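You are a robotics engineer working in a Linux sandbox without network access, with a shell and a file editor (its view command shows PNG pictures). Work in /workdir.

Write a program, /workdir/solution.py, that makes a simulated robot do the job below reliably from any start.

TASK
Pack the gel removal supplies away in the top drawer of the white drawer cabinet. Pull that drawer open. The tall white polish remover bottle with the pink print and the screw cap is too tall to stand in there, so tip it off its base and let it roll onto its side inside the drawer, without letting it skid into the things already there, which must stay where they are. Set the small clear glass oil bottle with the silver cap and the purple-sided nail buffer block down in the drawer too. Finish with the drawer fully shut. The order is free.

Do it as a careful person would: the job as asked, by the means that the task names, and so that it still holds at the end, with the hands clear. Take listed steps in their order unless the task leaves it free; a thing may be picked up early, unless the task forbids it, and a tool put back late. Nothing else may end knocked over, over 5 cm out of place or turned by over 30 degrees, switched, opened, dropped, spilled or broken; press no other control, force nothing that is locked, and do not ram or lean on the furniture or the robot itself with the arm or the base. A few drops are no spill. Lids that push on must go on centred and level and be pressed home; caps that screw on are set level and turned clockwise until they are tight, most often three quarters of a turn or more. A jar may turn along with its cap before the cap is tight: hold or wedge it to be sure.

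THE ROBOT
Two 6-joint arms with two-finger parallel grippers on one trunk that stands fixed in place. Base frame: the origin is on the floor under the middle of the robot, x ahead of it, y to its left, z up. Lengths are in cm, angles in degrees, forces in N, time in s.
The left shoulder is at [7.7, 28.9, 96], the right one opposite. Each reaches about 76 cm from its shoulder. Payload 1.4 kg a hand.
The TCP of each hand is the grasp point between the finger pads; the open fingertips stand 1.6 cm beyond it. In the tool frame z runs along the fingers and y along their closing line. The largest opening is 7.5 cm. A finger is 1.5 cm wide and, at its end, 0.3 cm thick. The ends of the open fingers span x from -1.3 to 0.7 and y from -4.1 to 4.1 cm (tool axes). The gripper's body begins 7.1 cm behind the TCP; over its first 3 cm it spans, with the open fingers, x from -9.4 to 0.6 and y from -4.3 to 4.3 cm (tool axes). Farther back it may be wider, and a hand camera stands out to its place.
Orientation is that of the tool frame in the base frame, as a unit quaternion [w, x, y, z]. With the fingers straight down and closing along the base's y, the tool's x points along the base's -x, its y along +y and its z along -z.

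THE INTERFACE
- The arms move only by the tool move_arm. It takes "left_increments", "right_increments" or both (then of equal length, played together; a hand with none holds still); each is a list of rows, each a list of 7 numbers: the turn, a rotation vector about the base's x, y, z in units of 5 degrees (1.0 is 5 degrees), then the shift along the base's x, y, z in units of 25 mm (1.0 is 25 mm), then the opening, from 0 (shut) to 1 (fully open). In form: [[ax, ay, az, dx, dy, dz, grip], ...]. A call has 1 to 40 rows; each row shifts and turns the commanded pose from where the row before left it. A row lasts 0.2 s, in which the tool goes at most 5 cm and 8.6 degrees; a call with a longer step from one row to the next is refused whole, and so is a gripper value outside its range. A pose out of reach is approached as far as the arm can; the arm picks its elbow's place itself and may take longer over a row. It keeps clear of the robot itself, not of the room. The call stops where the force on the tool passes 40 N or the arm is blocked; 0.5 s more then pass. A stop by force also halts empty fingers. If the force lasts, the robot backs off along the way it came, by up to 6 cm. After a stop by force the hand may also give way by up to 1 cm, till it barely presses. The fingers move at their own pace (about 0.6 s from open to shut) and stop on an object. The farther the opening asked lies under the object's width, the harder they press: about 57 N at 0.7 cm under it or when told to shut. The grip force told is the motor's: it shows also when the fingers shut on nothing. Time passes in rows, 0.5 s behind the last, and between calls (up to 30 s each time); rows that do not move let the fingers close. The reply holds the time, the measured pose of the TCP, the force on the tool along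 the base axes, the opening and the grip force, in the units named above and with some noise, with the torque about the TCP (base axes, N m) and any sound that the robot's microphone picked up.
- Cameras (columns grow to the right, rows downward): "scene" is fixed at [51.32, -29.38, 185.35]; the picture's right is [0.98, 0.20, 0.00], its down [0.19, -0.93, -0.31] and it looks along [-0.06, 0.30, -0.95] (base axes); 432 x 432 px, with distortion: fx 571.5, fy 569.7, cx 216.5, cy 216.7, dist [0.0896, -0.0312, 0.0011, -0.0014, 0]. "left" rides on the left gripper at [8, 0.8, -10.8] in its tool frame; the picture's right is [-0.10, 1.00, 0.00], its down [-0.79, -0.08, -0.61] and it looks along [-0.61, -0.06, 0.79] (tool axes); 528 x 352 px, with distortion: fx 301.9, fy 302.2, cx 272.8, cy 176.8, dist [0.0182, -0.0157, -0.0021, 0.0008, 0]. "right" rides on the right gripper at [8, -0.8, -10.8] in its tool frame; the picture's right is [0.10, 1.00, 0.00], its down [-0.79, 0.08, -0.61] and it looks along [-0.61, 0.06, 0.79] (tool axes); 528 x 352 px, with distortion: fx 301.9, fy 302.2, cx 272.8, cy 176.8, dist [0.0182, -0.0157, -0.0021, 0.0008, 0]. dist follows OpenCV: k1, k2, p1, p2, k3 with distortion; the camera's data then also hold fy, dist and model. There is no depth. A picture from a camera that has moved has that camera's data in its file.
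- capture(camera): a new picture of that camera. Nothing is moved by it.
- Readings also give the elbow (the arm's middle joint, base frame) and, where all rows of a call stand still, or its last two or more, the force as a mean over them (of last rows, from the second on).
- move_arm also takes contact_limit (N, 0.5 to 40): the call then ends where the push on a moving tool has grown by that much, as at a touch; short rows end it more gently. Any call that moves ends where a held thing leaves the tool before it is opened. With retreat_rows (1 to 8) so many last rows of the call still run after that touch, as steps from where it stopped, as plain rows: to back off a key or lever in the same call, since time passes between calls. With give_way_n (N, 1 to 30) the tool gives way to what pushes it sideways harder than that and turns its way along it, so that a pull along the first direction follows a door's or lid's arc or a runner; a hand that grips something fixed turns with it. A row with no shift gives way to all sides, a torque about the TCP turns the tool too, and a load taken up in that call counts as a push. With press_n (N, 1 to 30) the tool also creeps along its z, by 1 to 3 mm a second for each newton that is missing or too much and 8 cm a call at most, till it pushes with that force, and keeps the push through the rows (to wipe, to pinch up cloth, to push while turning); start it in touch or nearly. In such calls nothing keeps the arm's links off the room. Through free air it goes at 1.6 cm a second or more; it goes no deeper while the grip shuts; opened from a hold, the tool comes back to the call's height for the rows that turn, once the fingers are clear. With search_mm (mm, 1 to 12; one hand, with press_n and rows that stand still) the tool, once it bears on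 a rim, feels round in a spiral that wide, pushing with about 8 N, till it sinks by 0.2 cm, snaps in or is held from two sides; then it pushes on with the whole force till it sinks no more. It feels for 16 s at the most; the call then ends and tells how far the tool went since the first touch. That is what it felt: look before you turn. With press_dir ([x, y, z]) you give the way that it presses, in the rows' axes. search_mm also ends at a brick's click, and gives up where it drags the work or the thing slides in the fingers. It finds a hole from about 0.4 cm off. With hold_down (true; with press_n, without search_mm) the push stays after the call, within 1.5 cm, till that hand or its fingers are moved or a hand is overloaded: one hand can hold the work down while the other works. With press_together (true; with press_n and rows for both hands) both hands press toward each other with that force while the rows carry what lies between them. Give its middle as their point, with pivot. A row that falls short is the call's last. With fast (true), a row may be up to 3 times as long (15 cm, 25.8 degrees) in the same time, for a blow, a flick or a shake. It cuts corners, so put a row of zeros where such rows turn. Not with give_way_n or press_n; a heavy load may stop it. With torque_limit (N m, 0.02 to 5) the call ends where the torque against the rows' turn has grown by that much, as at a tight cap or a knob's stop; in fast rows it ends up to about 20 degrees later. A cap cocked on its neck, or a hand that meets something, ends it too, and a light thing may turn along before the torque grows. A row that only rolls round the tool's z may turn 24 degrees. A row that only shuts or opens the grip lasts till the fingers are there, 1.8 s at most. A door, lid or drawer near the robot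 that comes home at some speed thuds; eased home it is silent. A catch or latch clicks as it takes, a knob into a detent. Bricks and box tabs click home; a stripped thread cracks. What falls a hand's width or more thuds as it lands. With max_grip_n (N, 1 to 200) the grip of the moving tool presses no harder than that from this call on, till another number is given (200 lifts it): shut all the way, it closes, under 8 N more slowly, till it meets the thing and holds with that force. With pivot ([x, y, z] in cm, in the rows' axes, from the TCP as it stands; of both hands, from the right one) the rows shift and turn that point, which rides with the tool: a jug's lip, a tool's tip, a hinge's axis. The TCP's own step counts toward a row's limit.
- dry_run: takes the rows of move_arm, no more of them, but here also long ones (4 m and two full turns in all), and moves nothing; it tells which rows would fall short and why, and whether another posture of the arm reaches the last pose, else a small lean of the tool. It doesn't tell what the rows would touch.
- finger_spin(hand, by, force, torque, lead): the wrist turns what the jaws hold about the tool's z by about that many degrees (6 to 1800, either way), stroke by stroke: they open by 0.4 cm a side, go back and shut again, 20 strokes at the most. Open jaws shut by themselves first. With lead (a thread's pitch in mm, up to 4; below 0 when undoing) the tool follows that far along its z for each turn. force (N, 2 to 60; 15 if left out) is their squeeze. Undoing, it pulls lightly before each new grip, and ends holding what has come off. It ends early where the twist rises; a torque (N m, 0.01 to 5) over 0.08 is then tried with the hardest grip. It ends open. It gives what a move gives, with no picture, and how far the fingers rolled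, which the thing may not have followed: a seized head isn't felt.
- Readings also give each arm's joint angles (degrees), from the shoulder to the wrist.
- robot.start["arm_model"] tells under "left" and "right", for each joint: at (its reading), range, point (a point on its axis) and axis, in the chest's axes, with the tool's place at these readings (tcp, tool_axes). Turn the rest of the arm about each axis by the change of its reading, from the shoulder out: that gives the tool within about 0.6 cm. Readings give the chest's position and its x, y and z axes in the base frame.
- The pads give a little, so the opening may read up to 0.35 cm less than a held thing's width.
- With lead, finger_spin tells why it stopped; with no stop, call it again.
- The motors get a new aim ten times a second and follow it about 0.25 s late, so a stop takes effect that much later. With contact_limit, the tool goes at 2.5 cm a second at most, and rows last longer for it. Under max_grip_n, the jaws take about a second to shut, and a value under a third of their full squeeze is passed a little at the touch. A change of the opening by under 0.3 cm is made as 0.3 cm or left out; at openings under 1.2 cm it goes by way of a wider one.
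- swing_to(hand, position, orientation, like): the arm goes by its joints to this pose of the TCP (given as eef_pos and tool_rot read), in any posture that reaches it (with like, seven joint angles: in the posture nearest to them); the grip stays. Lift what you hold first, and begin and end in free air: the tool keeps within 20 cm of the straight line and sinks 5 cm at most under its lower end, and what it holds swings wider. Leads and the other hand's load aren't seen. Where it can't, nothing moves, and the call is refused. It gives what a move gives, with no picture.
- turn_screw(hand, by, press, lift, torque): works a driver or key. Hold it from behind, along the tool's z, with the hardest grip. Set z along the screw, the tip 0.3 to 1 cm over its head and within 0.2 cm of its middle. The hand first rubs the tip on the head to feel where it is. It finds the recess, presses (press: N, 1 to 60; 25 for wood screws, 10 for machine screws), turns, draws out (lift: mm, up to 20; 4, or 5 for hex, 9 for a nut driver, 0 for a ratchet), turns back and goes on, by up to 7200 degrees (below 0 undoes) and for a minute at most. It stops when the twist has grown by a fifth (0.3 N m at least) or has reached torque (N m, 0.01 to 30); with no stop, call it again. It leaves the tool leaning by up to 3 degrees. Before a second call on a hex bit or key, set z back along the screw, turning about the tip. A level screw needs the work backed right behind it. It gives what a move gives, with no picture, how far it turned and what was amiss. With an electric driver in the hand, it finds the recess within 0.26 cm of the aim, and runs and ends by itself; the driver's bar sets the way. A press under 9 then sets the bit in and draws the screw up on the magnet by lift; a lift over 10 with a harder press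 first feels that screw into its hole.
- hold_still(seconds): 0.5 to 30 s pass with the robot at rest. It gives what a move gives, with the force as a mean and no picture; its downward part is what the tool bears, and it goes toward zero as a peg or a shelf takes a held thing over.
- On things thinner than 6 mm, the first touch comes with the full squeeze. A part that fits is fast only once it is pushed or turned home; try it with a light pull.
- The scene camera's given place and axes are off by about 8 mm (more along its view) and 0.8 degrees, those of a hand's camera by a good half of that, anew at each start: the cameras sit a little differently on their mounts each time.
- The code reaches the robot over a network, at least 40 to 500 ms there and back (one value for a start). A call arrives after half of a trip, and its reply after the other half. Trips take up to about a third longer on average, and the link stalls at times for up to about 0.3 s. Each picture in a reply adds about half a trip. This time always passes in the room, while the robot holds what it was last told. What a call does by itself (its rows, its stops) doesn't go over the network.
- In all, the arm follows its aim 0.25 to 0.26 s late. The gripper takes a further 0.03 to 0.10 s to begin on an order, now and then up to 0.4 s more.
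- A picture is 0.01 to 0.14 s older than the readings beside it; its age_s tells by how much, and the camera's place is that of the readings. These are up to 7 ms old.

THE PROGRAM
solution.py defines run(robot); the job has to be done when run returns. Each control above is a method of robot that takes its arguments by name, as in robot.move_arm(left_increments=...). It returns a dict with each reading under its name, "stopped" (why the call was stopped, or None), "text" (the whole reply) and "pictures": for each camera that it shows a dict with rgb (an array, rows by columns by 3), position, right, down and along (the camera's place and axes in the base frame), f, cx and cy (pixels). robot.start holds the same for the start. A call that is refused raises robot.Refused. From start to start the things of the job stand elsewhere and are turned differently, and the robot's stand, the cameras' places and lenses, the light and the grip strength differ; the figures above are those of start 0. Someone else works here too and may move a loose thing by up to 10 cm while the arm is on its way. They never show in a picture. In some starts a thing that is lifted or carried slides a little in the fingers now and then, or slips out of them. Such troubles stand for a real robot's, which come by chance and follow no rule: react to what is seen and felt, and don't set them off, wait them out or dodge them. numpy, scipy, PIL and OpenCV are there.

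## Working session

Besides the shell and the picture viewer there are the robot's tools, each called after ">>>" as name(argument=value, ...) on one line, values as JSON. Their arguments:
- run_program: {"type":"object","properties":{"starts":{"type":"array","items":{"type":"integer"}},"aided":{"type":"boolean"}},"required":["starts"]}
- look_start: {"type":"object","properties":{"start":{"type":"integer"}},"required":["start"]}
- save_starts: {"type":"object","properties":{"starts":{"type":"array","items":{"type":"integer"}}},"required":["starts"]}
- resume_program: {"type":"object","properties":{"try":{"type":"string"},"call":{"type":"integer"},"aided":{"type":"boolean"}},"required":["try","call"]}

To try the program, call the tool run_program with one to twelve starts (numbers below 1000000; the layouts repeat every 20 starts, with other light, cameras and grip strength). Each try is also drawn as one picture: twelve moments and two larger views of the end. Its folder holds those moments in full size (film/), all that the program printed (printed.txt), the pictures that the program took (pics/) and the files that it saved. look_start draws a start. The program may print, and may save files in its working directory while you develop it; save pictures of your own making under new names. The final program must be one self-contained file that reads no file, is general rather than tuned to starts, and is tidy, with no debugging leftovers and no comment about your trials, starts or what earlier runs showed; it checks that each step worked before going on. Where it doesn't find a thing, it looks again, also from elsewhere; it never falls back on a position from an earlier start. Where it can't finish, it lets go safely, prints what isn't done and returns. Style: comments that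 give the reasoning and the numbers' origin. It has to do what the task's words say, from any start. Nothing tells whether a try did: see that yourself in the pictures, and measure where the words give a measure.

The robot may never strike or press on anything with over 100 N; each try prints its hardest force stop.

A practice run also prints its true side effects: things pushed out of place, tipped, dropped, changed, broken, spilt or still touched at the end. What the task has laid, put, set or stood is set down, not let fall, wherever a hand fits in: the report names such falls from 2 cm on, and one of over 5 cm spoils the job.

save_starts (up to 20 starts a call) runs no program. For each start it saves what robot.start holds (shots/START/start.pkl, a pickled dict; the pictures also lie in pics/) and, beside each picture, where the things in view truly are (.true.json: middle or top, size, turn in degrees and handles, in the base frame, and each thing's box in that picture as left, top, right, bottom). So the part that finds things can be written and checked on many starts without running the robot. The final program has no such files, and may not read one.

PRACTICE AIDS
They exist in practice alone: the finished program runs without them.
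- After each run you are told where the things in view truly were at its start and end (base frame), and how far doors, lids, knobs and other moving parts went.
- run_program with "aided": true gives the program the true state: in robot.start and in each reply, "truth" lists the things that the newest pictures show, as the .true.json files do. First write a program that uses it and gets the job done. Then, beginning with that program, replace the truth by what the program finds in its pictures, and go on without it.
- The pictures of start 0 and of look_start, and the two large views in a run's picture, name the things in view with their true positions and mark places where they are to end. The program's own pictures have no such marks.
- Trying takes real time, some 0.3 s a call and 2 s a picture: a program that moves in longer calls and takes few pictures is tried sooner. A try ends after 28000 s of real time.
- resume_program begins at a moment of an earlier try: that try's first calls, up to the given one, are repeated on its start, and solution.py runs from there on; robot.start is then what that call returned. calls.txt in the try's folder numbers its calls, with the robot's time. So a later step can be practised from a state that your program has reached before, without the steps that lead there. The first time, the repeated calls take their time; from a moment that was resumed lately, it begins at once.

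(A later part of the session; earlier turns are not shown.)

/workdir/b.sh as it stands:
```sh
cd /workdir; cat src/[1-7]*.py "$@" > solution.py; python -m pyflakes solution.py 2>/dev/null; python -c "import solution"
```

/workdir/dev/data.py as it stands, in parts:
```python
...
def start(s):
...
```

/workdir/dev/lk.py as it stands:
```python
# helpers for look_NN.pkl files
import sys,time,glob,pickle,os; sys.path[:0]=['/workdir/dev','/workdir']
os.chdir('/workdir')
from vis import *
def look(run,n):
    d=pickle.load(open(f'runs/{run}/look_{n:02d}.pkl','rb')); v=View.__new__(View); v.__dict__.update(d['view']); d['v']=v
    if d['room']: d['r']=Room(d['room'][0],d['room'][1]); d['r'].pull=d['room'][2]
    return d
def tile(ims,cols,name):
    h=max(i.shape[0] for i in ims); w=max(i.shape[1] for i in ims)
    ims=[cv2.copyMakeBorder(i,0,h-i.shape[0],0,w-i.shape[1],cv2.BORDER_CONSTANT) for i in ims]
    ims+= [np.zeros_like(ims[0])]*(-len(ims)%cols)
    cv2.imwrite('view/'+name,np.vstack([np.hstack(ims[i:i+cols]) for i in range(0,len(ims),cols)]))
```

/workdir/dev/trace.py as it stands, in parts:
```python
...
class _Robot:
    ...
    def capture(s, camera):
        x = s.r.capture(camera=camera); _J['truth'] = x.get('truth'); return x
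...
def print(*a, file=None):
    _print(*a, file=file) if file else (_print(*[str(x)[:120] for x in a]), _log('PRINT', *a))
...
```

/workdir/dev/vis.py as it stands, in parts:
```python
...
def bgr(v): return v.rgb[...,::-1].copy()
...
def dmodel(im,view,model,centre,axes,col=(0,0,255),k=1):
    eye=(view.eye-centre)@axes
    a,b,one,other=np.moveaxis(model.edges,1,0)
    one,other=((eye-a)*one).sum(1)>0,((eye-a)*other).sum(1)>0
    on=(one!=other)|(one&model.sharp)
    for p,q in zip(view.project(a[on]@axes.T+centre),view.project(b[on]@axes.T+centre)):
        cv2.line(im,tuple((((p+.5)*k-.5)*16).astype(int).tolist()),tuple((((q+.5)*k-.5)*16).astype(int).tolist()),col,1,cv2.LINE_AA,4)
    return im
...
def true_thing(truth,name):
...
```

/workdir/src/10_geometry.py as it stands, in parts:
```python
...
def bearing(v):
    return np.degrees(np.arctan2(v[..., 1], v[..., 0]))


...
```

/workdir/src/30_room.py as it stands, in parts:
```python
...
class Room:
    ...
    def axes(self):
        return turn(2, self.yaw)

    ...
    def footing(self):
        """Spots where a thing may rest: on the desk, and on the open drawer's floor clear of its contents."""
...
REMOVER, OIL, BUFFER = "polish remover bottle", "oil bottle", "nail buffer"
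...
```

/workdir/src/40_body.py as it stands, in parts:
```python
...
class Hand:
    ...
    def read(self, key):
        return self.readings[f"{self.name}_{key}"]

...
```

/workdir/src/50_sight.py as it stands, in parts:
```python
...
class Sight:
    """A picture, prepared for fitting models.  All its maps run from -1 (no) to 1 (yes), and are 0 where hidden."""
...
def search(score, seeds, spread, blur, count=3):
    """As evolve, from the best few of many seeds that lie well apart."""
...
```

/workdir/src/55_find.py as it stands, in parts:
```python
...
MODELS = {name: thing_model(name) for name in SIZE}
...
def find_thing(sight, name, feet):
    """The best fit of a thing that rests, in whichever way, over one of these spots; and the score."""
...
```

```bash
cd /workdir && python - <<'EOF'
import glob,re
for f in sorted(glob.glob('runs/0[2-4]*_start*/log.txt')):
    if f<'runs/025': continue
    L=open(f).read().split('\n')
    for i,l in enumerate(L):
        if 'PRINT' in l and ('left the tool' in l or 'slipped' in l):
            j=max(k for k in range(i) if re.search(r'fingers \w+ \(0,',L[k]))
            z=[x for x in L[:j] if ' look ' in x][-1].split(' z ')[1]
            s=[x for x in L[j:i+1] if 'SEND' in x]
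            n=sum(bool(re.search(r'fingers \w+ \(0, (20|15|8)\.0',x)) for x in L[:j+1])
            print(f[5:-8],'grip#',n,L[j].split(' slack')[0],z,'|',s and (s[0].split()[0],re.search(r'row \d+',s[0])[0] if 'row' in s[0] else '',s[0].split(' at ')[-1]), l.split()[0])
EOF
```

```text
025_start34 grip# 4 263 fingers left (0, 8.0) -> 2.31 at [-24.65  40.16  77.7 ] [ 0.15 -0.08 -0.99] | ('266', 'row 6', '[-24.78  40.29  81.97]') 266
030_start54 grip# 3 224 fingers left (0, 8.0) -> 2.34 at [-23.64  40.3   77.49] [ 0.01 -0.   -1.  ] | ('228', 'row 7', '[-23.62  40.33  82.49]') 228
035_start66 grip# 3 218 fingers right (0, 8.0) -> 2.24 at [-23.98  28.19  78.42] [ 0.21  0.37 -0.91] | ('221', 'row 6', '[-24.67  27.02  82.52]') 221
036_start78 grip# 1 109 fingers left (0, 20.0) -> 4.19 at [-2.91 55.3  83.88] [ 0.41 -0.41 -0.82] | ('117', 'row 22', '[-2.94 18.48 88.77]') 117
036_start83 grip# 1 101 fingers left (0, 20.0) -> 4.4 at [-9.2  50.62 83.69] [ 0.23 -0.12 -0.97] | ('104', 'row 7', '[-9.18 50.58 88.78]') 104
039_start108 grip# 3 210 fingers right (0, 15.0) -> 3.48 at [-21.24  28.67  78.56] [ 0.3   0.49 -0.82] | ('216', 'row 9', '[-14.72  20.71  84.78]') 216
043_start101 grip# 4 333 fingers left (0, 15.0) -> 3.5 at [-15.86  54.19  79.09] [ 0. -0. -1.] | ('337', 'row 1', '[-15.83  54.03  84.34]') 337
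043_start109 grip# 2 208 fingers left (0, 15.0) -> 3.51 at [-16.2   55.13  78.63] [ 0.57  0.   -0.82] | ('210', 'row 6', '[-16.23  55.08  83.32]') 210
043_start116 grip# 4 281 fingers right (0, 15.0) -> 3.56 at [-22.16  30.72  79.82] [ 0.33  0.63 -0.71] | ('287', 'row 12', '[-7.99 25.06 95.72]') 287
043_start155 grip# 1 113 fingers left (0, 20.0) -> 4.3 at [14.69 39.79 79.59] [ 0.17  0.07 -0.98] | ('116', 'row 7', '[14.42 39.79 83.93]') 116
```

```bash
cd /workdir && awk '/== oil bottle/{f=1} f' runs/043_start116/log.txt | cut -c1-260 | sed 's/{.*//' | head -26; awk '$2>=262 && $2<=292' runs/043_start116/calls.txt; cat > dev/s18.py <<'EOF'
from lk import *
ims=[]
for a in sys.argv[1:]:
    run,n,name=a.split(','); name={'o':OIL,'r':REMOVER,'b':BUFFER}[name]
    d=look(run,int(n)); t=true_thing(d['truth'],name); v=d['v']; S=Sight(v)
    feet=d['r'].footing(); feet=feet[np.linalg.norm((feet-t.centre)[:,:2],axis=1)<15]
    f,s=find_thing(S,name,feet); im=bgr(v)
    dmodel(im,v,MODELS[name],t.centre,t.axes,(0,255,0)); dmodel(im,v,MODELS[name],f.centre,f.axes,(0,0,255)); ims.append(im); print(s,f.centre-t.centre, 'yaw',bearing(f.axes[:,0]),bearing(t.axes[:,0]))
tile(ims,2,'a.png')
EOF
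```

```text
203 == oil bottle
219 look 12 left at [-16.14  43.23  87.84] z [-0.   -0.01 -1.  ]
219    oil 0.49 ok [-16.37  43.67  79.9 ] h 7.2 yaw -1 sight 1.00 err [-0.04  0.1   0.3 ] tilt 0
223 look 13 left at [-16.26  43.92  83.35] z [ 0.  0. -1.]
223    oil 0.50 ok [-16.48  43.83  79.76] h 7.2 yaw -2 sight 1.00 err [-0.15  0.26  0.16] tilt 0
232 fingers left (0, 15.0) -> 3.5 at [-16.63  43.87  78.83] slack [0.05 0.03 0.05]
244 touched [-0.11 -0.01  0.96] F [-0.6, -0.4, 8.2]
247 fingers left (5.9,) -> 5.87 at [-21.54  29.47  79.64] slack [0.05 0.03 0.05]
249 == done oil bottle cpu 5 pull 36.6 
249 plan oil bottle cost 2.7 ('right', array([ 0.35,  0.61, -0.71]), np.float64(3.5), 'lean', 0.0, 'z', 60)
249 planned in 9.3
249 == oil bottle
268 look 14 right at [-24.76  23.67  85.2 ] z [ 0.35  0.61 -0.71]
268   PUT oil left meant [-21.61  29.28  80.56] desk err [ 0.18 -0.1   0.96] tilt 0
268    oil 0.42 ok [-21.88  30.74  80.14] h 7.2 yaw 63 sight 1.00 err [-0.07  1.36  0.54] tilt 0
272 look 15 right at [-23.12  28.27  82.51] z [ 0.33  0.63 -0.71]
272    oil 0.39 ok [-22.15  30.64  80.38] h 7.2 yaw 56 sight 1.00 err [-0.33  1.27  0.78] tilt 0
281 fingers right (0, 15.0) -> 3.56 at [-22.16  30.72  79.82] slack [ 0.01  0.09 -0.25]
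287   SEND right stopped in row 12 (right hand): the held thing left the tool; the commanded pose is now the measured one ['heard: thud, thud', 'stopped in row 12 (right hand): the held thing left the tool; the commanded pose is now the measured one'] at [-7.9
287 PRINT oil bottle: the right arm was stopped: stopped in row 12 (right hand): the held thing left the tool; the commanded pose is now the measured one
291 == FAILED oil bottle cpu 4 pull 36.6 
291 planned in 0.0
291 == looking
294 look 16 right at [-33.26  19.77 100.46] z [ 0.48  0.13 -0.87]
294    pol 0.46 ok [-5.93 10.94 59.06] h 4.8 yaw -2 sight 1.00 err [0.36 0.7  0.16] tilt 90
294    nai 0.41 ok [-13.42   3.03  56.81] h 1.3 yaw 146 sight 0.75 err [ 0.14  0.82 -0.39] tilt 0
92 263.6 s move_arm
93 268.4 s move_arm
94 268.4 s capture
95 272.2 s move_arm
96 272.2 s capture
97 275.5 s move_arm
98 277.2 s move_arm
99 280.8 s move_arm
100 282.6 s move_arm
101 287.0 s move_arm
102 289.0 s move_arm
103 291.1 s move_arm
```

```bash
cd /workdir && cat > dev/e11.py <<'EOF'


def run(robot):
    def show(r, tag):
        x = robot.capture(camera='right')
        print(tag, r['time_s'], r['right_eef_pos'], r['right_finger_gap'], r['right_grasp_force'], r.get('stopped'),
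              [(t['centre'], t['tilt'], t.get('yaw')) for t in x['truth'] if 'cuticle' in t['name']])
    print(robot.start['right_tool_rot'])
    show(robot.start, 'start')
    robot.capture(camera='scene')
EOF
sh b.sh dev/e11.py; OMP_NUM_THREADS=1 python dev/s18.py 043_start116,14,o 043_start116,15,o
```

```text
0.41505604707023697 [-0.07  1.36  0.54] yaw 62.62366661835017 152.0
0.3897091775090138 [-0.33  1.27  0.78] yaw 55.96686417964107 152.0
```

>>> resume_program(try="runs/043_start116", call=100, aided=true)

```text
start 116: the program ran to its end; ended at 283 s after 2 calls; force stops 0; side effects: oil bottle is still touched; picture: runs/044_start116/film.png
truly, at the start (base frame, cm): top drawer middle [83.5, -8.0, 58.9], slid to 0.0 (shut 0.0, open 41.5); polish remover bottle middle [52.9, 22.1, 82.6], turned -143.0 degrees; cuticle oil bottle middle [48.0, 35.6, 78.6], turned -90.0 degrees; nail buffer middle [44.4, 27.8, 76.6], turned 87.0 degrees; lid middle [52.9, 22.1, 88.7], turned -143.0 degrees; oil brush cap middle [48.0, 35.6, 80.2], turned -90.0 degrees
truly, at the end (base frame, cm): top drawer middle [47.0, -8.0, 58.9], slid to 36.43 (shut 0.0, open 41.5); polish remover bottle middle [57.5, 2.1, 58.9], turned -90.0 degrees; top drawer inside top [55.7, -8.0, 56.6], turned -90.0 degrees; cuticle oil bottle middle [42.0, 21.1, 82.2], turned 151.0 degrees; nail buffer middle [50.1, -5.8, 57.2], turned -30.0 degrees; oil brush cap middle [42.0, 21.1, 83.9], turned 151.0 degrees; desk towel middle [69.9, 24.1, 76.3], its own corners [[64.6, 29.6, 76.1], [64.4, 29.1, 76.3], [64.6, 29.0, 76.5], [65.0, 29.4, 76.6]], 28% lying open; lint-free wipe middle [66.9, 36.1, 76.1], its own corners [[64.3, 39.9, 76.1], [63.6, 33.9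, 76.2], [69.5, 32.4, 76.1], [70.1, 38.4, 76.2]], 100% lying open; nail brush middle [40.7, -4.0, 58.2], turned -82.0 degrees; lint-free wipe middle [68.5, 44.8, 76.1], its own corners [[64.7, 47.4, 76.1], [66.2, 41.5, 76.1], [72.2, 42.1, 76.1], [70.8, 48.0, 76.1]], 100% lying open; sanding bit middle [76.3, 32.5, 77.6], turned to 0.0 degrees (shut 0.0, open 360.0); lid middle [63.6, 2.1, 58.9], turned -90.0 degrees; handpiece rest middle [84.0, 32.5, 76.9], turned -90.0 degrees; nail buffer middle [44.7, -14.5, 57.2], turned -85.0 degrees; nail buffer middle [39.7, -14.5, 57.2], turned -96.0 degrees; nail drill handpiece middle [83.9, 32.5, 77.6], turned -90.0 degrees
truly, parts that move: top drawer slides from 0 (shut) to 415 (open) mm: 0 at the start, 0 to 364.4 on the way, 364.3 at the end; second drawer slides from 0 (shut) to 415 (open) mm: 0 at the start, 0 to 0 on the way, 0 at the end; third drawer slides from 0 (shut) to 415 (open) mm: 0 at the start, 0 to 0 on the way, 0 at the end; fourth drawer slides from 0 (shut) to 415 (open) mm: 0 at the start, 0 to 0 on the way, 0 at the end; sanding bit turns from 0 (shut) to 360 (open) degrees: 0 at the start, 0 to 0 on the way, 0 at the end
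[0.329, -0.421, 0.824, 0.19]
start 282.6 [41.75, 22.41, 83.56] 3.56 14.1 None [([42.0, 21.1, 82.2], 2, 151.0)]
```

```bash
cd /workdir && ls runs/044_start116/pics; python - <<'EOF'
import cv2,glob,numpy as np
a=cv2.imread('view/a.png'); f=sorted(glob.glob('runs/044_start116/pics/*right.png'))[-1]; b=cv2.imread(f)
cv2.imwrite('view/b.png',np.hstack([a,b]))
EOF
```

```text
130_right.json
130_right.png
131_scene.json
131_scene.png
```

View /workdir/view/b.png

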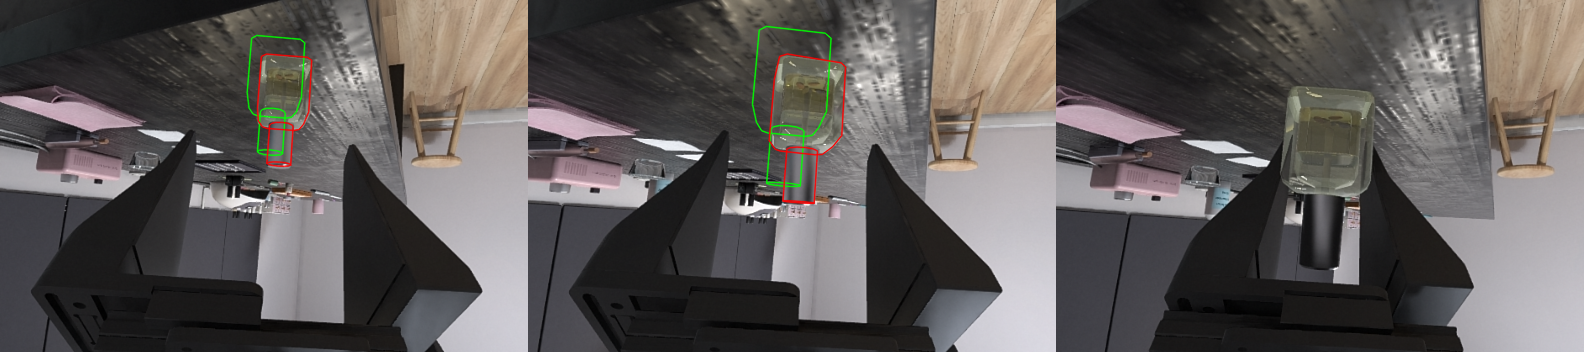

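```bash
cd /workdir; cat dev/pt3.py | head -70; grep -h "plan oil" runs/03[5-9]_start*/log.txt runs/043_start*/log.txt | wc -l; for f in runs/039_start* runs/043_start*; do echo -n "${f#runs/} "; grep -h "fingers .* (0, \(20\|15\|8\).0)" $f/log.txt | awk '{printf "%s%s ", substr($3,1,1), $5}' | tr -d ')'; echo; done
```

```text
# offline: plan the whole job in every layout, with random skews
from lk import *
exec(open('src/70_job.py').read())
import json
from multiprocessing import Pool
def setup(n,seed):
    s=pickle.load(open(f'shots/{n}/start.pkl','rb')); rng=np.random.default_rng(seed*100+n)
    j=Job(type('R',(),{'start':s})())
    T=[]
    for f in glob.glob(f'shots/{n}/pics/*.true.json'):
        x=json.load(open(f)); T+=x if isinstance(x,list) else next(v for v in x.values() if isinstance(v,list))
    d=next(x for x in T if x['name']=='top drawer')
    room=Room(np.array(d['handles'][0][:2])+rng.normal(size=2)*.6*bool(seed),bearing(-np.array(d['axis'])))
    j.room=room
    for h in j.hands: h.room=room; h.skew=rng.normal(size=3)*2*bool(seed)
    for name in SIZE:
        t=true_thing(T,name)
        if t: room.note(t)
    return j,rng
def one(a):
    n,seed=a; j,rng=setup(n,seed); room=j.room; out=[]
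    def best(plan):
        P=[plan(h) for h in j.hands]; i=np.argmin([x[0] for x in P]); return P[i],HANDS[i][0]
    (c,p,R),h=best(plan_pull); room.slide(-room.to_room(p[-1])[0]-.5); out.append('pull %s %.1f c%.1f t%.0f'%(h,room.pull,c,np.degrees(np.arccos(-R[0,2,2]))))
    for u,v,a,b in (17.3,-6.3,4.4,3.4),(13.4,3.9,4.2,10.3),(12.3,-6.3,3.4,4.3):
        room.contents.append(Box(room.to_base([u-room.pull,v,DRAWER_Z+1.75]),(a,b,3.5),room.yaw))
    j.opened=True
    for _ in range(10):
        todo=[x for x in room.things if not j.packed(x)]
        if not todo: break
        if j.to_be_tipped(REMOVER):
            (c,p,R),h=best(plan_tip); out.append('tip %s c%.1f'%(h,c)); t=room.things[REMOVER]
            room.note(Thing(REMOVER,t.centre+8*room.axes[:,0]+rng.uniform(-3,3)*room.axes[:,1],room.axes@turn(1,90))); continue
        names=[x for x in todo if x==REMOVER] or todo
        P={x:j.plan_for(x) for x in names}; name=min(names,key=lambda x:P[x].cost+(x==OIL)); c=P[name]
        if not c.hand: out.append(name[:3]+' NONE'); break
        ce,ax=in_tool(room.things.pop(name),c.p,c.R); p,R,cost=put_poses(c.hand,c.places,ce,ax,c.width); t=c.places.thing(cost.argmin()); room.note(t)
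        if room.in_drawer(t.centre): j.set_down.add(name)
        out.append('%s %s%s c%.1f'%(name[:3],c.hand.name[0],'' if room.in_drawer(t.centre) else '>desk',c.cost)+(' lean%d'%c.places.lean if c.places.lean else ''))
    (c,p,R),h=best(plan_push); out.append('push %s c%.1f'%(h,c))
    return '%d/%d '%(n,seed)+' | '.join(out)
if __name__=='__main__':
    with Pool(2) as P:
        for r in P.imap(one,[(n,s) for n in eval(sys.argv[1]) for s in eval(sys.argv[2])]): print(r,flush=True)
192
039_start100 l20.0 r8.0 l15.0 r15.0 
039_start101 l20.0 l20.0 l8.0 r8.0 l15.0 r15.0 
039_start102 l20.0 r8.0 l15.0 r15.0 
039_start104 l20.0 l8.0 r8.0 l15.0 r15.0 
039_start105 l20.0 l15.0 l8.0 r8.0 
039_start106 l20.0 l8.0 r8.0 l15.0 
039_start108 l20.0 l15.0 r15.0 l8.0 r8.0 
039_start110 l20.0 l8.0 r8.0 l15.0 r15.0 
039_start111 l20.0 r20.0 l8.0 r8.0 l15.0 r15.0 
039_start112 l20.0 l8.0 l8.0 r8.0 l15.0 r15.0 
039_start115 l20.0 l20.0 l8.0 l15.0 
039_start135 l20.0 l20.0 l15.0 l8.0 
043_start101 l20.0 l8.0 r8.0 l15.0 l15.0 r15.0 
043_start103 l20.0 l15.0 l8.0 r8.0 
043_start107 
043_start109 l20.0 l15.0 l15.0 l8.0 r8.0 
043_start113 l20.0 l15.0 r8.0 
043_start114 l20.0 l15.0 l8.0 r8.0 
043_start116 l20.0 l8.0 l15.0 r15.0 
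043_start117 l20.0 l8.0 r8.0 l15.0 r15.0 
043_start118 l20.0 l20.0 l8.0 r8.0 l15.0 r15.0 
043_start119 l20.0 r8.0 l15.0 r15.0 
043_start155 l20.0 l20.0 l20.0 l8.0 l15.0 
043_start97 l20.0 l8.0 r8.0 l15.0 r15.0 
```

```bash
cd /workdir && ls && wc -l src/*.py && cat b.sh && cat src/70_job.py
```

```text
b.sh
caps.py
dev
log.txt
mont.py
pics
runs
shots
solution.py
src
src_bak_039
start0
tab.py
view
   86 src/10_geometry.py
   55 src/15_camera.py
  104 src/20_arm.py
  181 src/30_room.py
  299 src/40_body.py
  198 src/50_sight.py
  108 src/52_furniture.py
  104 src/55_find.py
  318 src/60_plans.py
  530 src/70_job.py
 1983 total
cd /workdir; cat src/[1-7]*.py "$@" > solution.py; python -m pyflakes solution.py 2>/dev/null; python -c "import solution"
# --------------------------------------------------------------------------
# The job.
# --------------------------------------------------------------------------

# Some ten times what each weighs; the buffer is foam.
GRIP_FORCE = {REMOVER: 20.0, OIL: 15.0, BUFFER: 8.0}
OPEN_ENOUGH = 24.0      # the contents take up about 10 cm, and the falling remover needs 14 more
SHUT = 0.5              # the pictures show the shut drawer within 0.2 cm of flush
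ASTRAY = 3.0            # two views of one thing differ by less, for all the play in the arms
PUSHES = 3              # tries at pushing the remover over before it is tipped in the fingers
TRIES = 6               # failures at one part of the job before it is given up
# Directions to look in (room's frame): down and ahead, then from either side, then flatter.
SIDES = np.array([(0.2, 0.0, -1.0), (0.2, 0.45, -1.0), (0.2, -0.45, -1.0), (0.8, 0.0, -1.0)])


def patch(us, vs, zs):
    """A lattice of points."""
    return np.stack(grid(us, vs, zs), -1)


def moved_with(p, R, old, new):
    """A pose of the tool on a thing that has turned up elsewhere.  A big change calls for a new plan instead."""
    own = 2 if old.lying else np.abs(old.axes[2]).argmin()
    turned = wrap(bearing(new.axes[:, own]) - bearing(old.axes[:, own]), 360 if old.lying else SYMMETRY[old.name])
    if old.height != new.height or abs(turned) > 15 or np.linalg.norm((new.centre - old.centre)[:2]) > ASTRAY:
        raise Trouble("it doesn't lie as thought")
    return new.centre + turn(2, turned) @ (p - old.centre), turn(2, turned) @ R


class Job:
    """Works out, again and again, what is to be done next from what has been seen."""

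    def __init__(self, robot):
        self.robot = robot
        readings = dict(robot.start)
        left, right = self.hands = [Hand(robot, name, readings) for name in HANDS]
        left.other, right.other = right, left
        self.hand = left                # the one at work
        self.room = None
        self.opened = False             # the drawer is out, and its contents are known
        self.way_back = None            # the hand that drew it out, and its poses from over the handle to the catch
        self.set_down = set()           # what a hand has put in the drawer
        self.pushes = 0                 # tries at pushing the remover over
        self.failures = collections.Counter()

    def choose(self, plan, *details):
        """Give the work to the hand with the cheapest plan; returns that plan's poses."""
        plans = [plan(hand, *details) for hand in self.hands]
        best = np.argmin([cost + 0.3 * (hand is not self.hand) for hand, (cost, _, _) in zip(self.hands, plans)])
        if not np.isfinite(plans[best][0]):
            raise Trouble("neither arm reaches")
        self.hand = self.hands[best]
        return plans[best][1:]

    # ---- looking

    def look_at(self, points, along, hand=None):
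        """A picture of points (room's frame) from about 45 cm; None if no hand gets there."""
        details = self.room.to_base(points), self.room.axes @ along, 45.0
        plans = {h: plan_view(h, *details) for h in ([hand] if hand else self.hands)}
        hand = min(plans, key=lambda h: plans[h][0] + 0.7 * (h is not self.hand))
        cost, p, R = plans[hand]
        if cost > 10:
            return None
        self.hand, hand.opening = hand, FULL_GAP
        hand.travel(p, R)
        return hand.look()

    def look_at_cabinet(self, hand=None, **options):
        """How the cabinet's front shows, from the first side from which it shows well; else None."""
        for aside in np.roll((0.0, 0.3, -0.3), self.failures["opening"] + self.failures["shutting"]):
            view = self.look_at(patch([FRONT_U], (-15, 0, 15), (25, 40, 55, 66)), (0.75, aside, -0.65), hand)
            seen = view and Seen(view, self.room, **options)
            if seen and seen.score > 0.4:       # a fit that is a drawer or an edge off scores less
                return seen
        return None

    def calibrate(self, hand):
        """The cabinet's front shows how a hand is skewed, and where the cabinet stands."""
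        seen = self.look_at_cabinet(hand, about=(FRONT_U, 0, 52), reach=8.0, rolls=(-5, -2.5, 0, 2.5, 5), tilt=2.5)
        if seen:
            p, R = hand.read_pose()
            hand.skew = hand.skew - to_rotvec(seen.turn) @ hand.wrist_axes(p, R)
            self.room.origin[:2] -= (seen.undo(p) - p)[:2]

    def find_furniture(self):
        """Roughly in the scene picture, then closely with each hand's camera."""
        def views():
            yield View(self.robot.start["pictures"]["scene"])
            for hand in self.hands:
                hand.park()
            yield View(self.robot.capture(camera="scene")["pictures"]["scene"])
            for hand in self.hands:
                yield hand.look()

        fits = (find_room(Sight(view, furniture=True)) for view in views())
        room = next((room for room, score in fits if score > 0.3), None)
        if room is None:
            raise Trouble("the cabinet isn't in sight")
        room.missing = dict.fromkeys(SIZE)
        self.room = self.hands[0].room = self.hands[1].room = room
        for hand in self.hands:
            self.calibrate(hand)

    def spot(self, view, wanted=None):
        """Enter the things that a picture shows.  Returns the wanted one just as it shows there, or None."""
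        room, sight, feet, found = self.room, Sight(view), self.room.footing(), {}
        for name in [*room.things, *room.missing]:
            # Someone may have moved it by 10 cm, and the remover's middle goes as far when it falls.
            near = np.linalg.norm((feet - room.things[name].centre)[:, :2], axis=1) < 15 if name in room.things else ...
            thing, score = find_thing(sight, name, feet[near])
            # What merely happens to be in the picture has to show whole, and more surely.
            spare, whole = (0.0, 0.6) if name == wanted else (0.04, 0.9)
            if score > SURE[name] + spare and share_in_sight(view, thing) > whole:
                # A flat line of sight tells the place worse than it is known already.
                if name == wanted or name in room.missing or unit(view.eye - thing.centre)[2] > 0.7:
                    found[name] = thing
        if wanted in found and not self.inside(wanted):
            # A small difference is one between the views, and holds for the neighbours too.
            shift = (found[wanted].centre - room.things[wanted].centre) * (1, 1, 0)
            for name, thing in room.things.items():
                thing.centre += shift * (np.linalg.norm(shift) < ASTRAY and not self.inside(name))
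        for thing in found.values():
            room.note(thing)
        return found.get(wanted)

    def look_in_drawer(self, along, wanted=None, pulls=None):
        """Enter how far the drawer is out and what is in it.  Returns the wanted thing, and where the floor showed."""
        room = self.room
        points = np.r_[patch(np.linspace(FRONT_U - room.pull, 0, 5), (-12, 0, 12), [DRAWER_Z + 3]),
                       patch([2 - room.pull], (-12, 0, 12), [GAP_TOP_Z])]
        if wanted in room.things:
            points = np.r_[points, np.repeat(room.to_room(room.things[wanted].box().corners()), 2, 0)]
        view = self.look_at(points, along)
        if not view:
            return None, False
        seen = Seen(view, room, (-10, 0, GAP_TOP_Z), 2.0, (-1.5, 0, 1.5), pulls)
        if seen.score > 0.35:
            room.pull, view = max(seen.pull, 0.0), seen.righted(view)
        elif pulls is not None:
            return None, False
        thing = self.spot(view, wanted)
        boxes, shown = find_contents(view, room)
        for box in [] if room.missing else boxes:
            if np.min([b.distance(box.corners()) for b in room.contents] + [np.full(8, np.inf)], 0).max() > 1.5:
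                room.contents.append(box)
        return thing, shown

    def check(self, name):
        """See how a thing has come to rest in the drawer."""
        if not any(self.look_in_drawer(along, name)[0] for along in SIDES):
            self.room.lose(name, self.room.things[name].centre)
            raise Trouble("it doesn't show in the drawer")

    def survey(self):
        """Look for what is missing, from one side after another."""
        room = self.room
        # First round where it was; then over the desk in patches that fill a picture, and in the drawer (None).
        last = [near for near in room.missing.values() if near is not None and not room.in_drawer(near)]
        spots = [room.to_room(near)[:2] for near in last] + [(-16, 36), (-16, 54), None, (5, 36), (5, 58)]
        for along, spot in itertools.product(SIDES, spots):
            if not room.missing:
                return
            if spot is not None:
                view = self.look_at(patch((-11, 0, 11), (-11, 0, 11), [DESK_Z + 3]) + (*spot, 0), along + (0.25, 0, 0))
                if view:
                    self.spot(view)
            elif self.opened:
                self.look_in_drawer(along)
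        for name in list(room.missing):
            print(f"The {name} isn't to be found.")
            del room.missing[name]

    # ---- the drawer

    def grip_handle(self, p, R):
        """30 N is enough to hold the bar against the catch, and still lets the fingers turn on it."""
        hand = self.hand
        hand.move(p - HANDLE_CLEAR * R[:, 2], R, within=0.3)
        hand.follow(p, R, 4.0)
        if not 0.5 < hand.fingers(0, 30.0) < 1.9:       # the bar is 1.2 cm thick
            self.leave_handle()
            raise Trouble("the fingers missed the handle")

    def leave_handle(self):
        """Let go and back off.  Returns the pose at which the fingers opened."""
        hand = self.hand
        hand.relax()
        hand.fingers(HANDLE_GAP)
        p, R = hand.pose()
        hand.follow(p - HANDLE_CLEAR * R[:, 2], R, 6.0)
        return p, R

    def open_drawer(self):
        """Steer to the handle by the hand's camera, draw the drawer out, and map its floor."""
        room = self.room
        p, R = self.choose(plan_pull)
        hand, inwards = self.hand, room.axes[:, 0]
        hand.opening = HANDLE_GAP
        hand.travel(p[0], R[0])
        seen = Seen(hand.look(), room, (-room.pull, 0, HANDLE_Z), 3.0, (-2, 0, 2))
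        if seen.score < 0.22 or np.linalg.norm(seen.shift) > ASTRAY:
            hand.shun(p[0], R[0])
            if not room.pull:
                self.calibrate(hand)
            raise Trouble("the handle doesn't show where it should")
        room.origin[:2] += seen.shift[:2]
        p = p + seen.shift
        self.grip_handle(p[1], R[1])
        freed = hand.creep(-inwards, lambda: (p[1] - hand.pose()[0]) @ inwards > CATCH + 1.0)
        if freed and not hand.follow(p[3:], R[3:], 7.0):
            # The runners' drag keeps the soft arm short of its aim; that is made up once.
            lag = (hand.pose()[0] - p[-1]) @ inwards
            if lag > 0.7:
                hand.follow(p[-1], R[-1], 4.0, strain=-min(lag, 2.0) * inwards)
        slipped = hand.read("finger_gap") < 0.5
        there, axes = self.leave_handle()
        out = -room.to_room(there)[0]
        if out < CATCH:
            hand.shun(p[1], R[1])
            raise Trouble("the drawer didn't come")
        room.slide(out)
        hand.withdraw(5.0)
        # The way back ends short of the catch, with the tool as it was turned for the shut drawer.
        back = [i for i in range(len(p) - 1, 2, -1) if (p[i] - there) @ inwards > 2.0]
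        p_back, R_back = np.r_[[hand.pose()[0], there], p[back + [2]]], np.r_[[axes, axes], R[back + [1]]]
        self.way_back = None if slipped else (hand, p_back, R_back)

        # Look from more sides till nearly all of the floor that is out has been seen.
        shown, pulls = False, np.arange(0, 42, 0.8) if slipped else room.pull + np.arange(-4, 4.1, 0.8)
        for along in SIDES:
            shown = shown | self.look_in_drawer(along, pulls=None if np.any(shown) else pulls)[1]
            if np.any(shown) and shown[:int((room.pull - 4) / FLOOR_CELL)].mean() > 0.85:
                break
        if not np.any(shown) or room.pull < (OPEN_ENOUGH if self.failures["opening"] else -room.to_room(p[-1])[0] - 3):
            raise Trouble("the drawer doesn't show as open")
        self.opened = True

    def press_home(self):
        """Work the drawer into its catch.  That clicks about 1 mm short of home, so one more step follows."""
        hand, inwards = self.hand, self.room.axes[:, 0]
        if hand.creep(inwards, lambda: "click" in hand.heard):
            hand.creep(inwards, lambda: True)

    def guide_in(self):
        """Take the drawer back by its handle, the way it came.  Returns how far out the hand has left it."""
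        hand, p, R = self.way_back
        self.hand, self.way_back, hand.opening = hand, None, HANDLE_GAP
        hand.travel(p[0], R[0])
        self.grip_handle(p[1], R[1])
        if not hand.follow(p[2:], R[2:], 6.0):
            self.press_home()
        return -self.room.to_room(self.leave_handle()[0])[0]

    def push_in(self):
        """Push the drawer in by its front.  Returns how far out the hand has left it."""
        p, R = self.choose(plan_push)
        hand, inwards = self.hand, self.room.axes[:, 0]
        hand.fingers(0, 10.0)
        hand.travel(p[0], R[0])
        hand.move(p[1], R[1], within=0.5)
        if not hand.follow(p[2:], R[2:], 5.0):
            self.press_home()
        p, R = hand.pose()
        hand.follow(p - 4.0 * inwards + 2.0 * UP, R, 8.0)
        return FRONT_U - self.room.to_room(p + R @ (-0.3, 0, FINGERTIP))[0]

    def shut_drawer(self):
        """The catch snaps a loose drawer home and jolts what is in it, so the handle is held if it can be."""
        room = self.room
        for hand in self.hands:
            hand.heard = ""
        out = self.guide_in() if self.way_back else self.push_in()
        clicked = "click" in self.hand.heard
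        room.slide(0.0 if clicked else max(0.0, out))
        self.hand.withdraw(5.0)
        seen = room.pull < 4 and self.look_at_cabinet(about=(0, 0, HANDLE_Z), reach=3.0, rolls=(-2, 0, 2),
                                                      pulls=np.arange(0, 4.1, 0.5))
        # The catch clicks as it takes; only a plain gap in the picture counts against that.
        if seen and (not clicked or seen.pull > CATCH):
            room.slide(seen.pull)
        if room.pull > SHUT:
            raise Trouble("the drawer is still out")

    # ---- the things

    def home_in(self, name, planned, p, R):
        """Look at a thing from close by.  Returns a planned pose of the tool as moved with it."""
        thing = self.spot(self.hand.look(), name)
        if thing is None:
            self.room.lose(name, planned.centre)
            self.hand.shun(p, R)
            raise Trouble("it isn't where it was")
        return moved_with(p, R, planned, thing)

    def close_on(self, name, width):
        """Shut the fingers and tell by their gap whether they hold the thing; if not, they end open."""
        hand = self.hand
        # The buffer's foam gives by a quarter, and the oil's cap is half its width.  Pads and remover give by
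        # 0.5 cm; with less of a gap, it is held off its middle and could be squeezed out.  That limit
        # eases with each failure, in case the pads are softer.
        least = width - 0.53 - 0.1 * self.failures[name] if name == REMOVER else 0.62 * width
        for _ in range(3):
            opening, gap = hand.opening, hand.fingers(0, GRIP_FORCE[name])
            if least < gap < width + 0.7:
                return True
            hand.fingers(opening)
            if gap < width:
                break
            # A fingertip has caught on something, such as the desk's edge.
            hand.move(hand.pose()[0] + 0.35 * UP, within=0.15)
        return False

    def close_in(self, carry, name):
        """Steer by the hand's camera, in two looks, to just short of a grip.  Returns the grip's pose."""
        hand, planned, p, R = carry.hand, copy.deepcopy(self.room.things[name]), carry.p, carry.R
        hand.opening = FULL_GAP
        hand.travel(p - STAND_OFF * R[:, 2], R)
        for second, back in enumerate((4.0, 3.0)):
            before, (p, R) = p, self.home_in(name, planned, carry.p, carry.R)
            if second and name != BUFFER:
                # A fit may settle on lines inside a bottle's outline.  That puts it too
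                # far away, never too near, so the nearer of the two ranges counts.
                sight = unit(R @ (STAND_OFF * UP - hand.camera.eye))
                p = p - max((p - before) @ sight, 0) * sight
            hand.opening = open_for(carry.width, 3.5)
            # The hand may think itself a little too high or low; the plans go by the desk's true height.
            way = [*p[:2], carry.p[2]] - np.array([[0.0], [3.0]]) * R[:, 2]
            if hand.quality(way, R[None], hand.opening, without=[name], graze=True).min() < 0.3:
                hand.shun(carry.p, carry.R)
                raise Trouble("the planned grip can't be taken where it lies")
            hand.move(p - back * R[:, 2], R, within=0.3)
        return p, R

    def pick(self, carry, name):
        """Grip a thing and lift it.  The flat buffer is taken with the fingertips felt down to the desk."""
        room, hand = self.room, carry.hand
        p, R = self.close_in(carry, name)
        if name == BUFFER:
            hand.touch_down(p, R)
            hand.follow(hand.pose()[0] - 0.25 * UP, R, 3.0)
        else:
            hand.follow(p, R, 4.0)
        if not self.close_on(name, carry.width):
            hand.shun(p, R)
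            raise Trouble("the fingers didn't close on it")
        thing = room.things.pop(name)
        thing.centre[2] += p[2] - carry.p[2]
        centre, axes = in_tool(thing, *hand.pose())
        hand.load, hand.unloaded = (name, centre * (1, 0, 1), axes), hand.slack
        hand.width = hand.read("finger_gap")
        self.set_down.discard(name)
        hand.withdraw(5.0)
        self.still_held()

    def still_held(self):
        """Fingers that have shut by more than the pads give have lost the thing."""
        hand = self.hand
        if hand.read("finger_gap") < hand.width - 0.6:
            self.room.lose(hand.load[0], hand.held().centre)
            hand.load, hand.slack = None, hand.unloaded
            raise Trouble("it slipped out of the fingers")

    def put(self, places):
        """Set what is held down at the best of some places, feeling for the ground."""
        hand = self.hand
        p, R, cost = put_poses(hand, places, *hand.load[1:], hand.width + 0.4)
        if not np.isfinite(cost).any():
            raise Trouble("there is no place for it within reach")
        p, R = p[cost.argmin()], R[cost.argmin()]
        hand.travel(p + 9.0 * UP, R)
        hand.move(p + 3.0 * UP, R, speed=6.0)
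        self.still_held()
        hand.touch_down(p, R)
        self.still_held()
        self.let_go()

    def let_go(self):
        """Open only a little wider than the thing, so that the fingers touch no neighbour."""
        hand = self.hand
        thing = hand.held()
        self.room.note(thing)
        if self.room.in_drawer(thing.centre):
            self.set_down.add(thing.name)
        hand.load, hand.slack = None, hand.unloaded
        hand.relax()
        hand.fingers(open_for(hand.width, 2.4))
        hand.withdraw()

    def carry(self, name, carry):
        """Pick and put.  A remover that is still to be tipped is checked when the hand comes back to it."""
        self.hand = carry.hand
        self.pick(carry, name)
        self.put(carry.places)
        if name in self.set_down and not self.to_be_tipped(name):
            self.check(name)

    def tip(self):
        """Push the remover over, by its cap, where it stands in the drawer."""
        room = self.room
        self.pushes += 1
        p, R = self.choose(plan_tip)
        hand = self.hand
        hand.opening = FULL_GAP
        hand.travel(p[0], R[0])
        p = p + self.home_in(REMOVER, copy.deepcopy(room.things[REMOVER]), p[0], R[0])[0] - p[0]
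        hand.fingers(FORK_GAP)
        hand.move(p[1], R[1], within=0.3)
        hand.follow(p[2:], R[2:], 3.0)
        hand.move(p[0], R[0])
        self.check(REMOVER)
        if not room.things[REMOVER].lying:
            raise Trouble("it still stands")

    # ---- what comes next

    def inside(self, name):
        return name in self.room.things and self.room.in_drawer(self.room.things[name].centre)

    def packed(self, name):
        """The remover has to lie, and the oil to stand, for it might leak."""
        return name in self.set_down and self.inside(name) and self.room.things[name].lying == (name == REMOVER)

    def to_be_tipped(self, name):
        """Whether this is the remover, and it stands in the drawer with room to fall."""
        if name != REMOVER or name not in self.set_down or not self.inside(name) or self.pushes >= PUSHES:
            return False
        thing = self.room.things[name]
        return thing.axes[2, 2] > 0.95 and room_to_fall(self.room, thing.centre - UP * thing.height / 2) > 0.3

    def plan_for(self, name):
        """The remover is stood up, to be pushed over.  Failing that, it is let go leaning past its balance, or laid."""
        for lean in (0, 35, 90)[int(self.pushes >= PUSHES):] if name == REMOVER else (0,):
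            carry = plan_carry(self.hands, self.room.things[name], drawer_places(self.room, name, lean))
            if carry.hand:
                break
        return carry

    def next_step(self):
        """What the next step is about, and the step; None when nothing more can be done before shutting."""
        room = self.room
        if room.missing:
            return "looking", self.survey
        if not self.opened:
            return "opening", self.open_drawer
        todo = [name for name in SIZE if name in room.things and not self.packed(name) and self.failures[name] < TRIES]
        if REMOVER in todo and self.to_be_tipped(REMOVER):
            return REMOVER, self.tip
        # The remover goes first, while it has room to fall; of the others, the one that is easier to get at.
        for names in [n for n in todo if n == REMOVER], [n for n in todo if n != REMOVER]:
            plans = {name: self.plan_for(name) for name in names}
            name = min(names, key=lambda n: plans[n].cost + (n == OIL), default=None)
            if name and plans[name].hand:
                return name, lambda: self.carry(name, plans[name])
        return None

    def attempt(self, about, step):
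        """Take a step; if it fails, say why and get the hand free."""
        try:
            step()
            return True
        except Trouble as trouble:
            print(f"{about}: {trouble}")
            self.failures[about] += 1
            self.get_free()
            return False

    def get_free(self):
        """Back away, and put down what is held: on the desk, in the drawer, or else on whatever lies below."""
        hand = self.hand
        hand.withdraw(6.0)
        for make, lean in (desk_places, 0), (drawer_places, 0), (desk_places, 90), (None, 0):
            if hand.load:
                try:
                    self.still_held()
                    if make:
                        self.put(make(self.room, hand.load[0], lean))
                    else:
                        self.lower_here()
                except Trouble:
                    hand.withdraw(6.0)

    def lower_here(self):
        """Set what is held straight down, if there is bare ground under all of it."""
        room, hand, thing = self.room, self.hand, self.hand.held()
        p, R = hand.pose()
        for support in room.supports()[::2]:
            foot = np.r_[thing.centre[:2], support.centre[2] + support.half[2]]
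            rim = foot + (thing.box().corners() - thing.centre) * (1.3, 1.3, 0)
            if support.distance(rim).max() < 0.1 and footroom(room, thing.name, foot) > 0:
                hand.touch_down(p + foot + UP * thing.height / 2 - thing.centre, R)
                return self.let_go()

    def work(self):
        """The whole job, as far as it can be done."""
        while not self.attempt("finding the cabinet", self.find_furniture):
            if self.failures["finding the cabinet"] >= 2:
                return
        # Each thing may need some carries, but the job has to end even if they lead nowhere.
        for _ in range(40):
            step = self.next_step()
            if step is None or self.failures[step[0]] >= TRIES or self.hand.load:
                break
            self.attempt(*step)
        for _ in range(3):
            # A standing remover would be knocked over by the cabinet's rail.
            blocked = self.hand.load or self.inside(REMOVER) and not self.room.things[REMOVER].lying
            if self.room.pull > SHUT and not blocked:
                self.attempt("shutting", self.shut_drawer)

    def leave(self):
        """Park both arms, the one that worked last first."""
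        for hand in self.hand, self.hand.other:
            self.hand = hand
            if not self.attempt("parking", hand.park):
                self.attempt("parking", hand.park)

    def undone(self):
        if self.room is None:
            return ["the cabinet wasn't found, so nothing is packed"]
        left = [f"the {name} isn't packed as it should be" for name in SIZE if not self.packed(name)]
        return left + ["the drawer isn't shut"] * bool(self.room.pull > SHUT)


def run(robot):
    job = Job(robot)
    job.work()
    job.leave()
    undone = job.undone()
    print("Not done: " + "; ".join(undone) + "." if undone else "All three things are in the drawer, and it is shut.")
```

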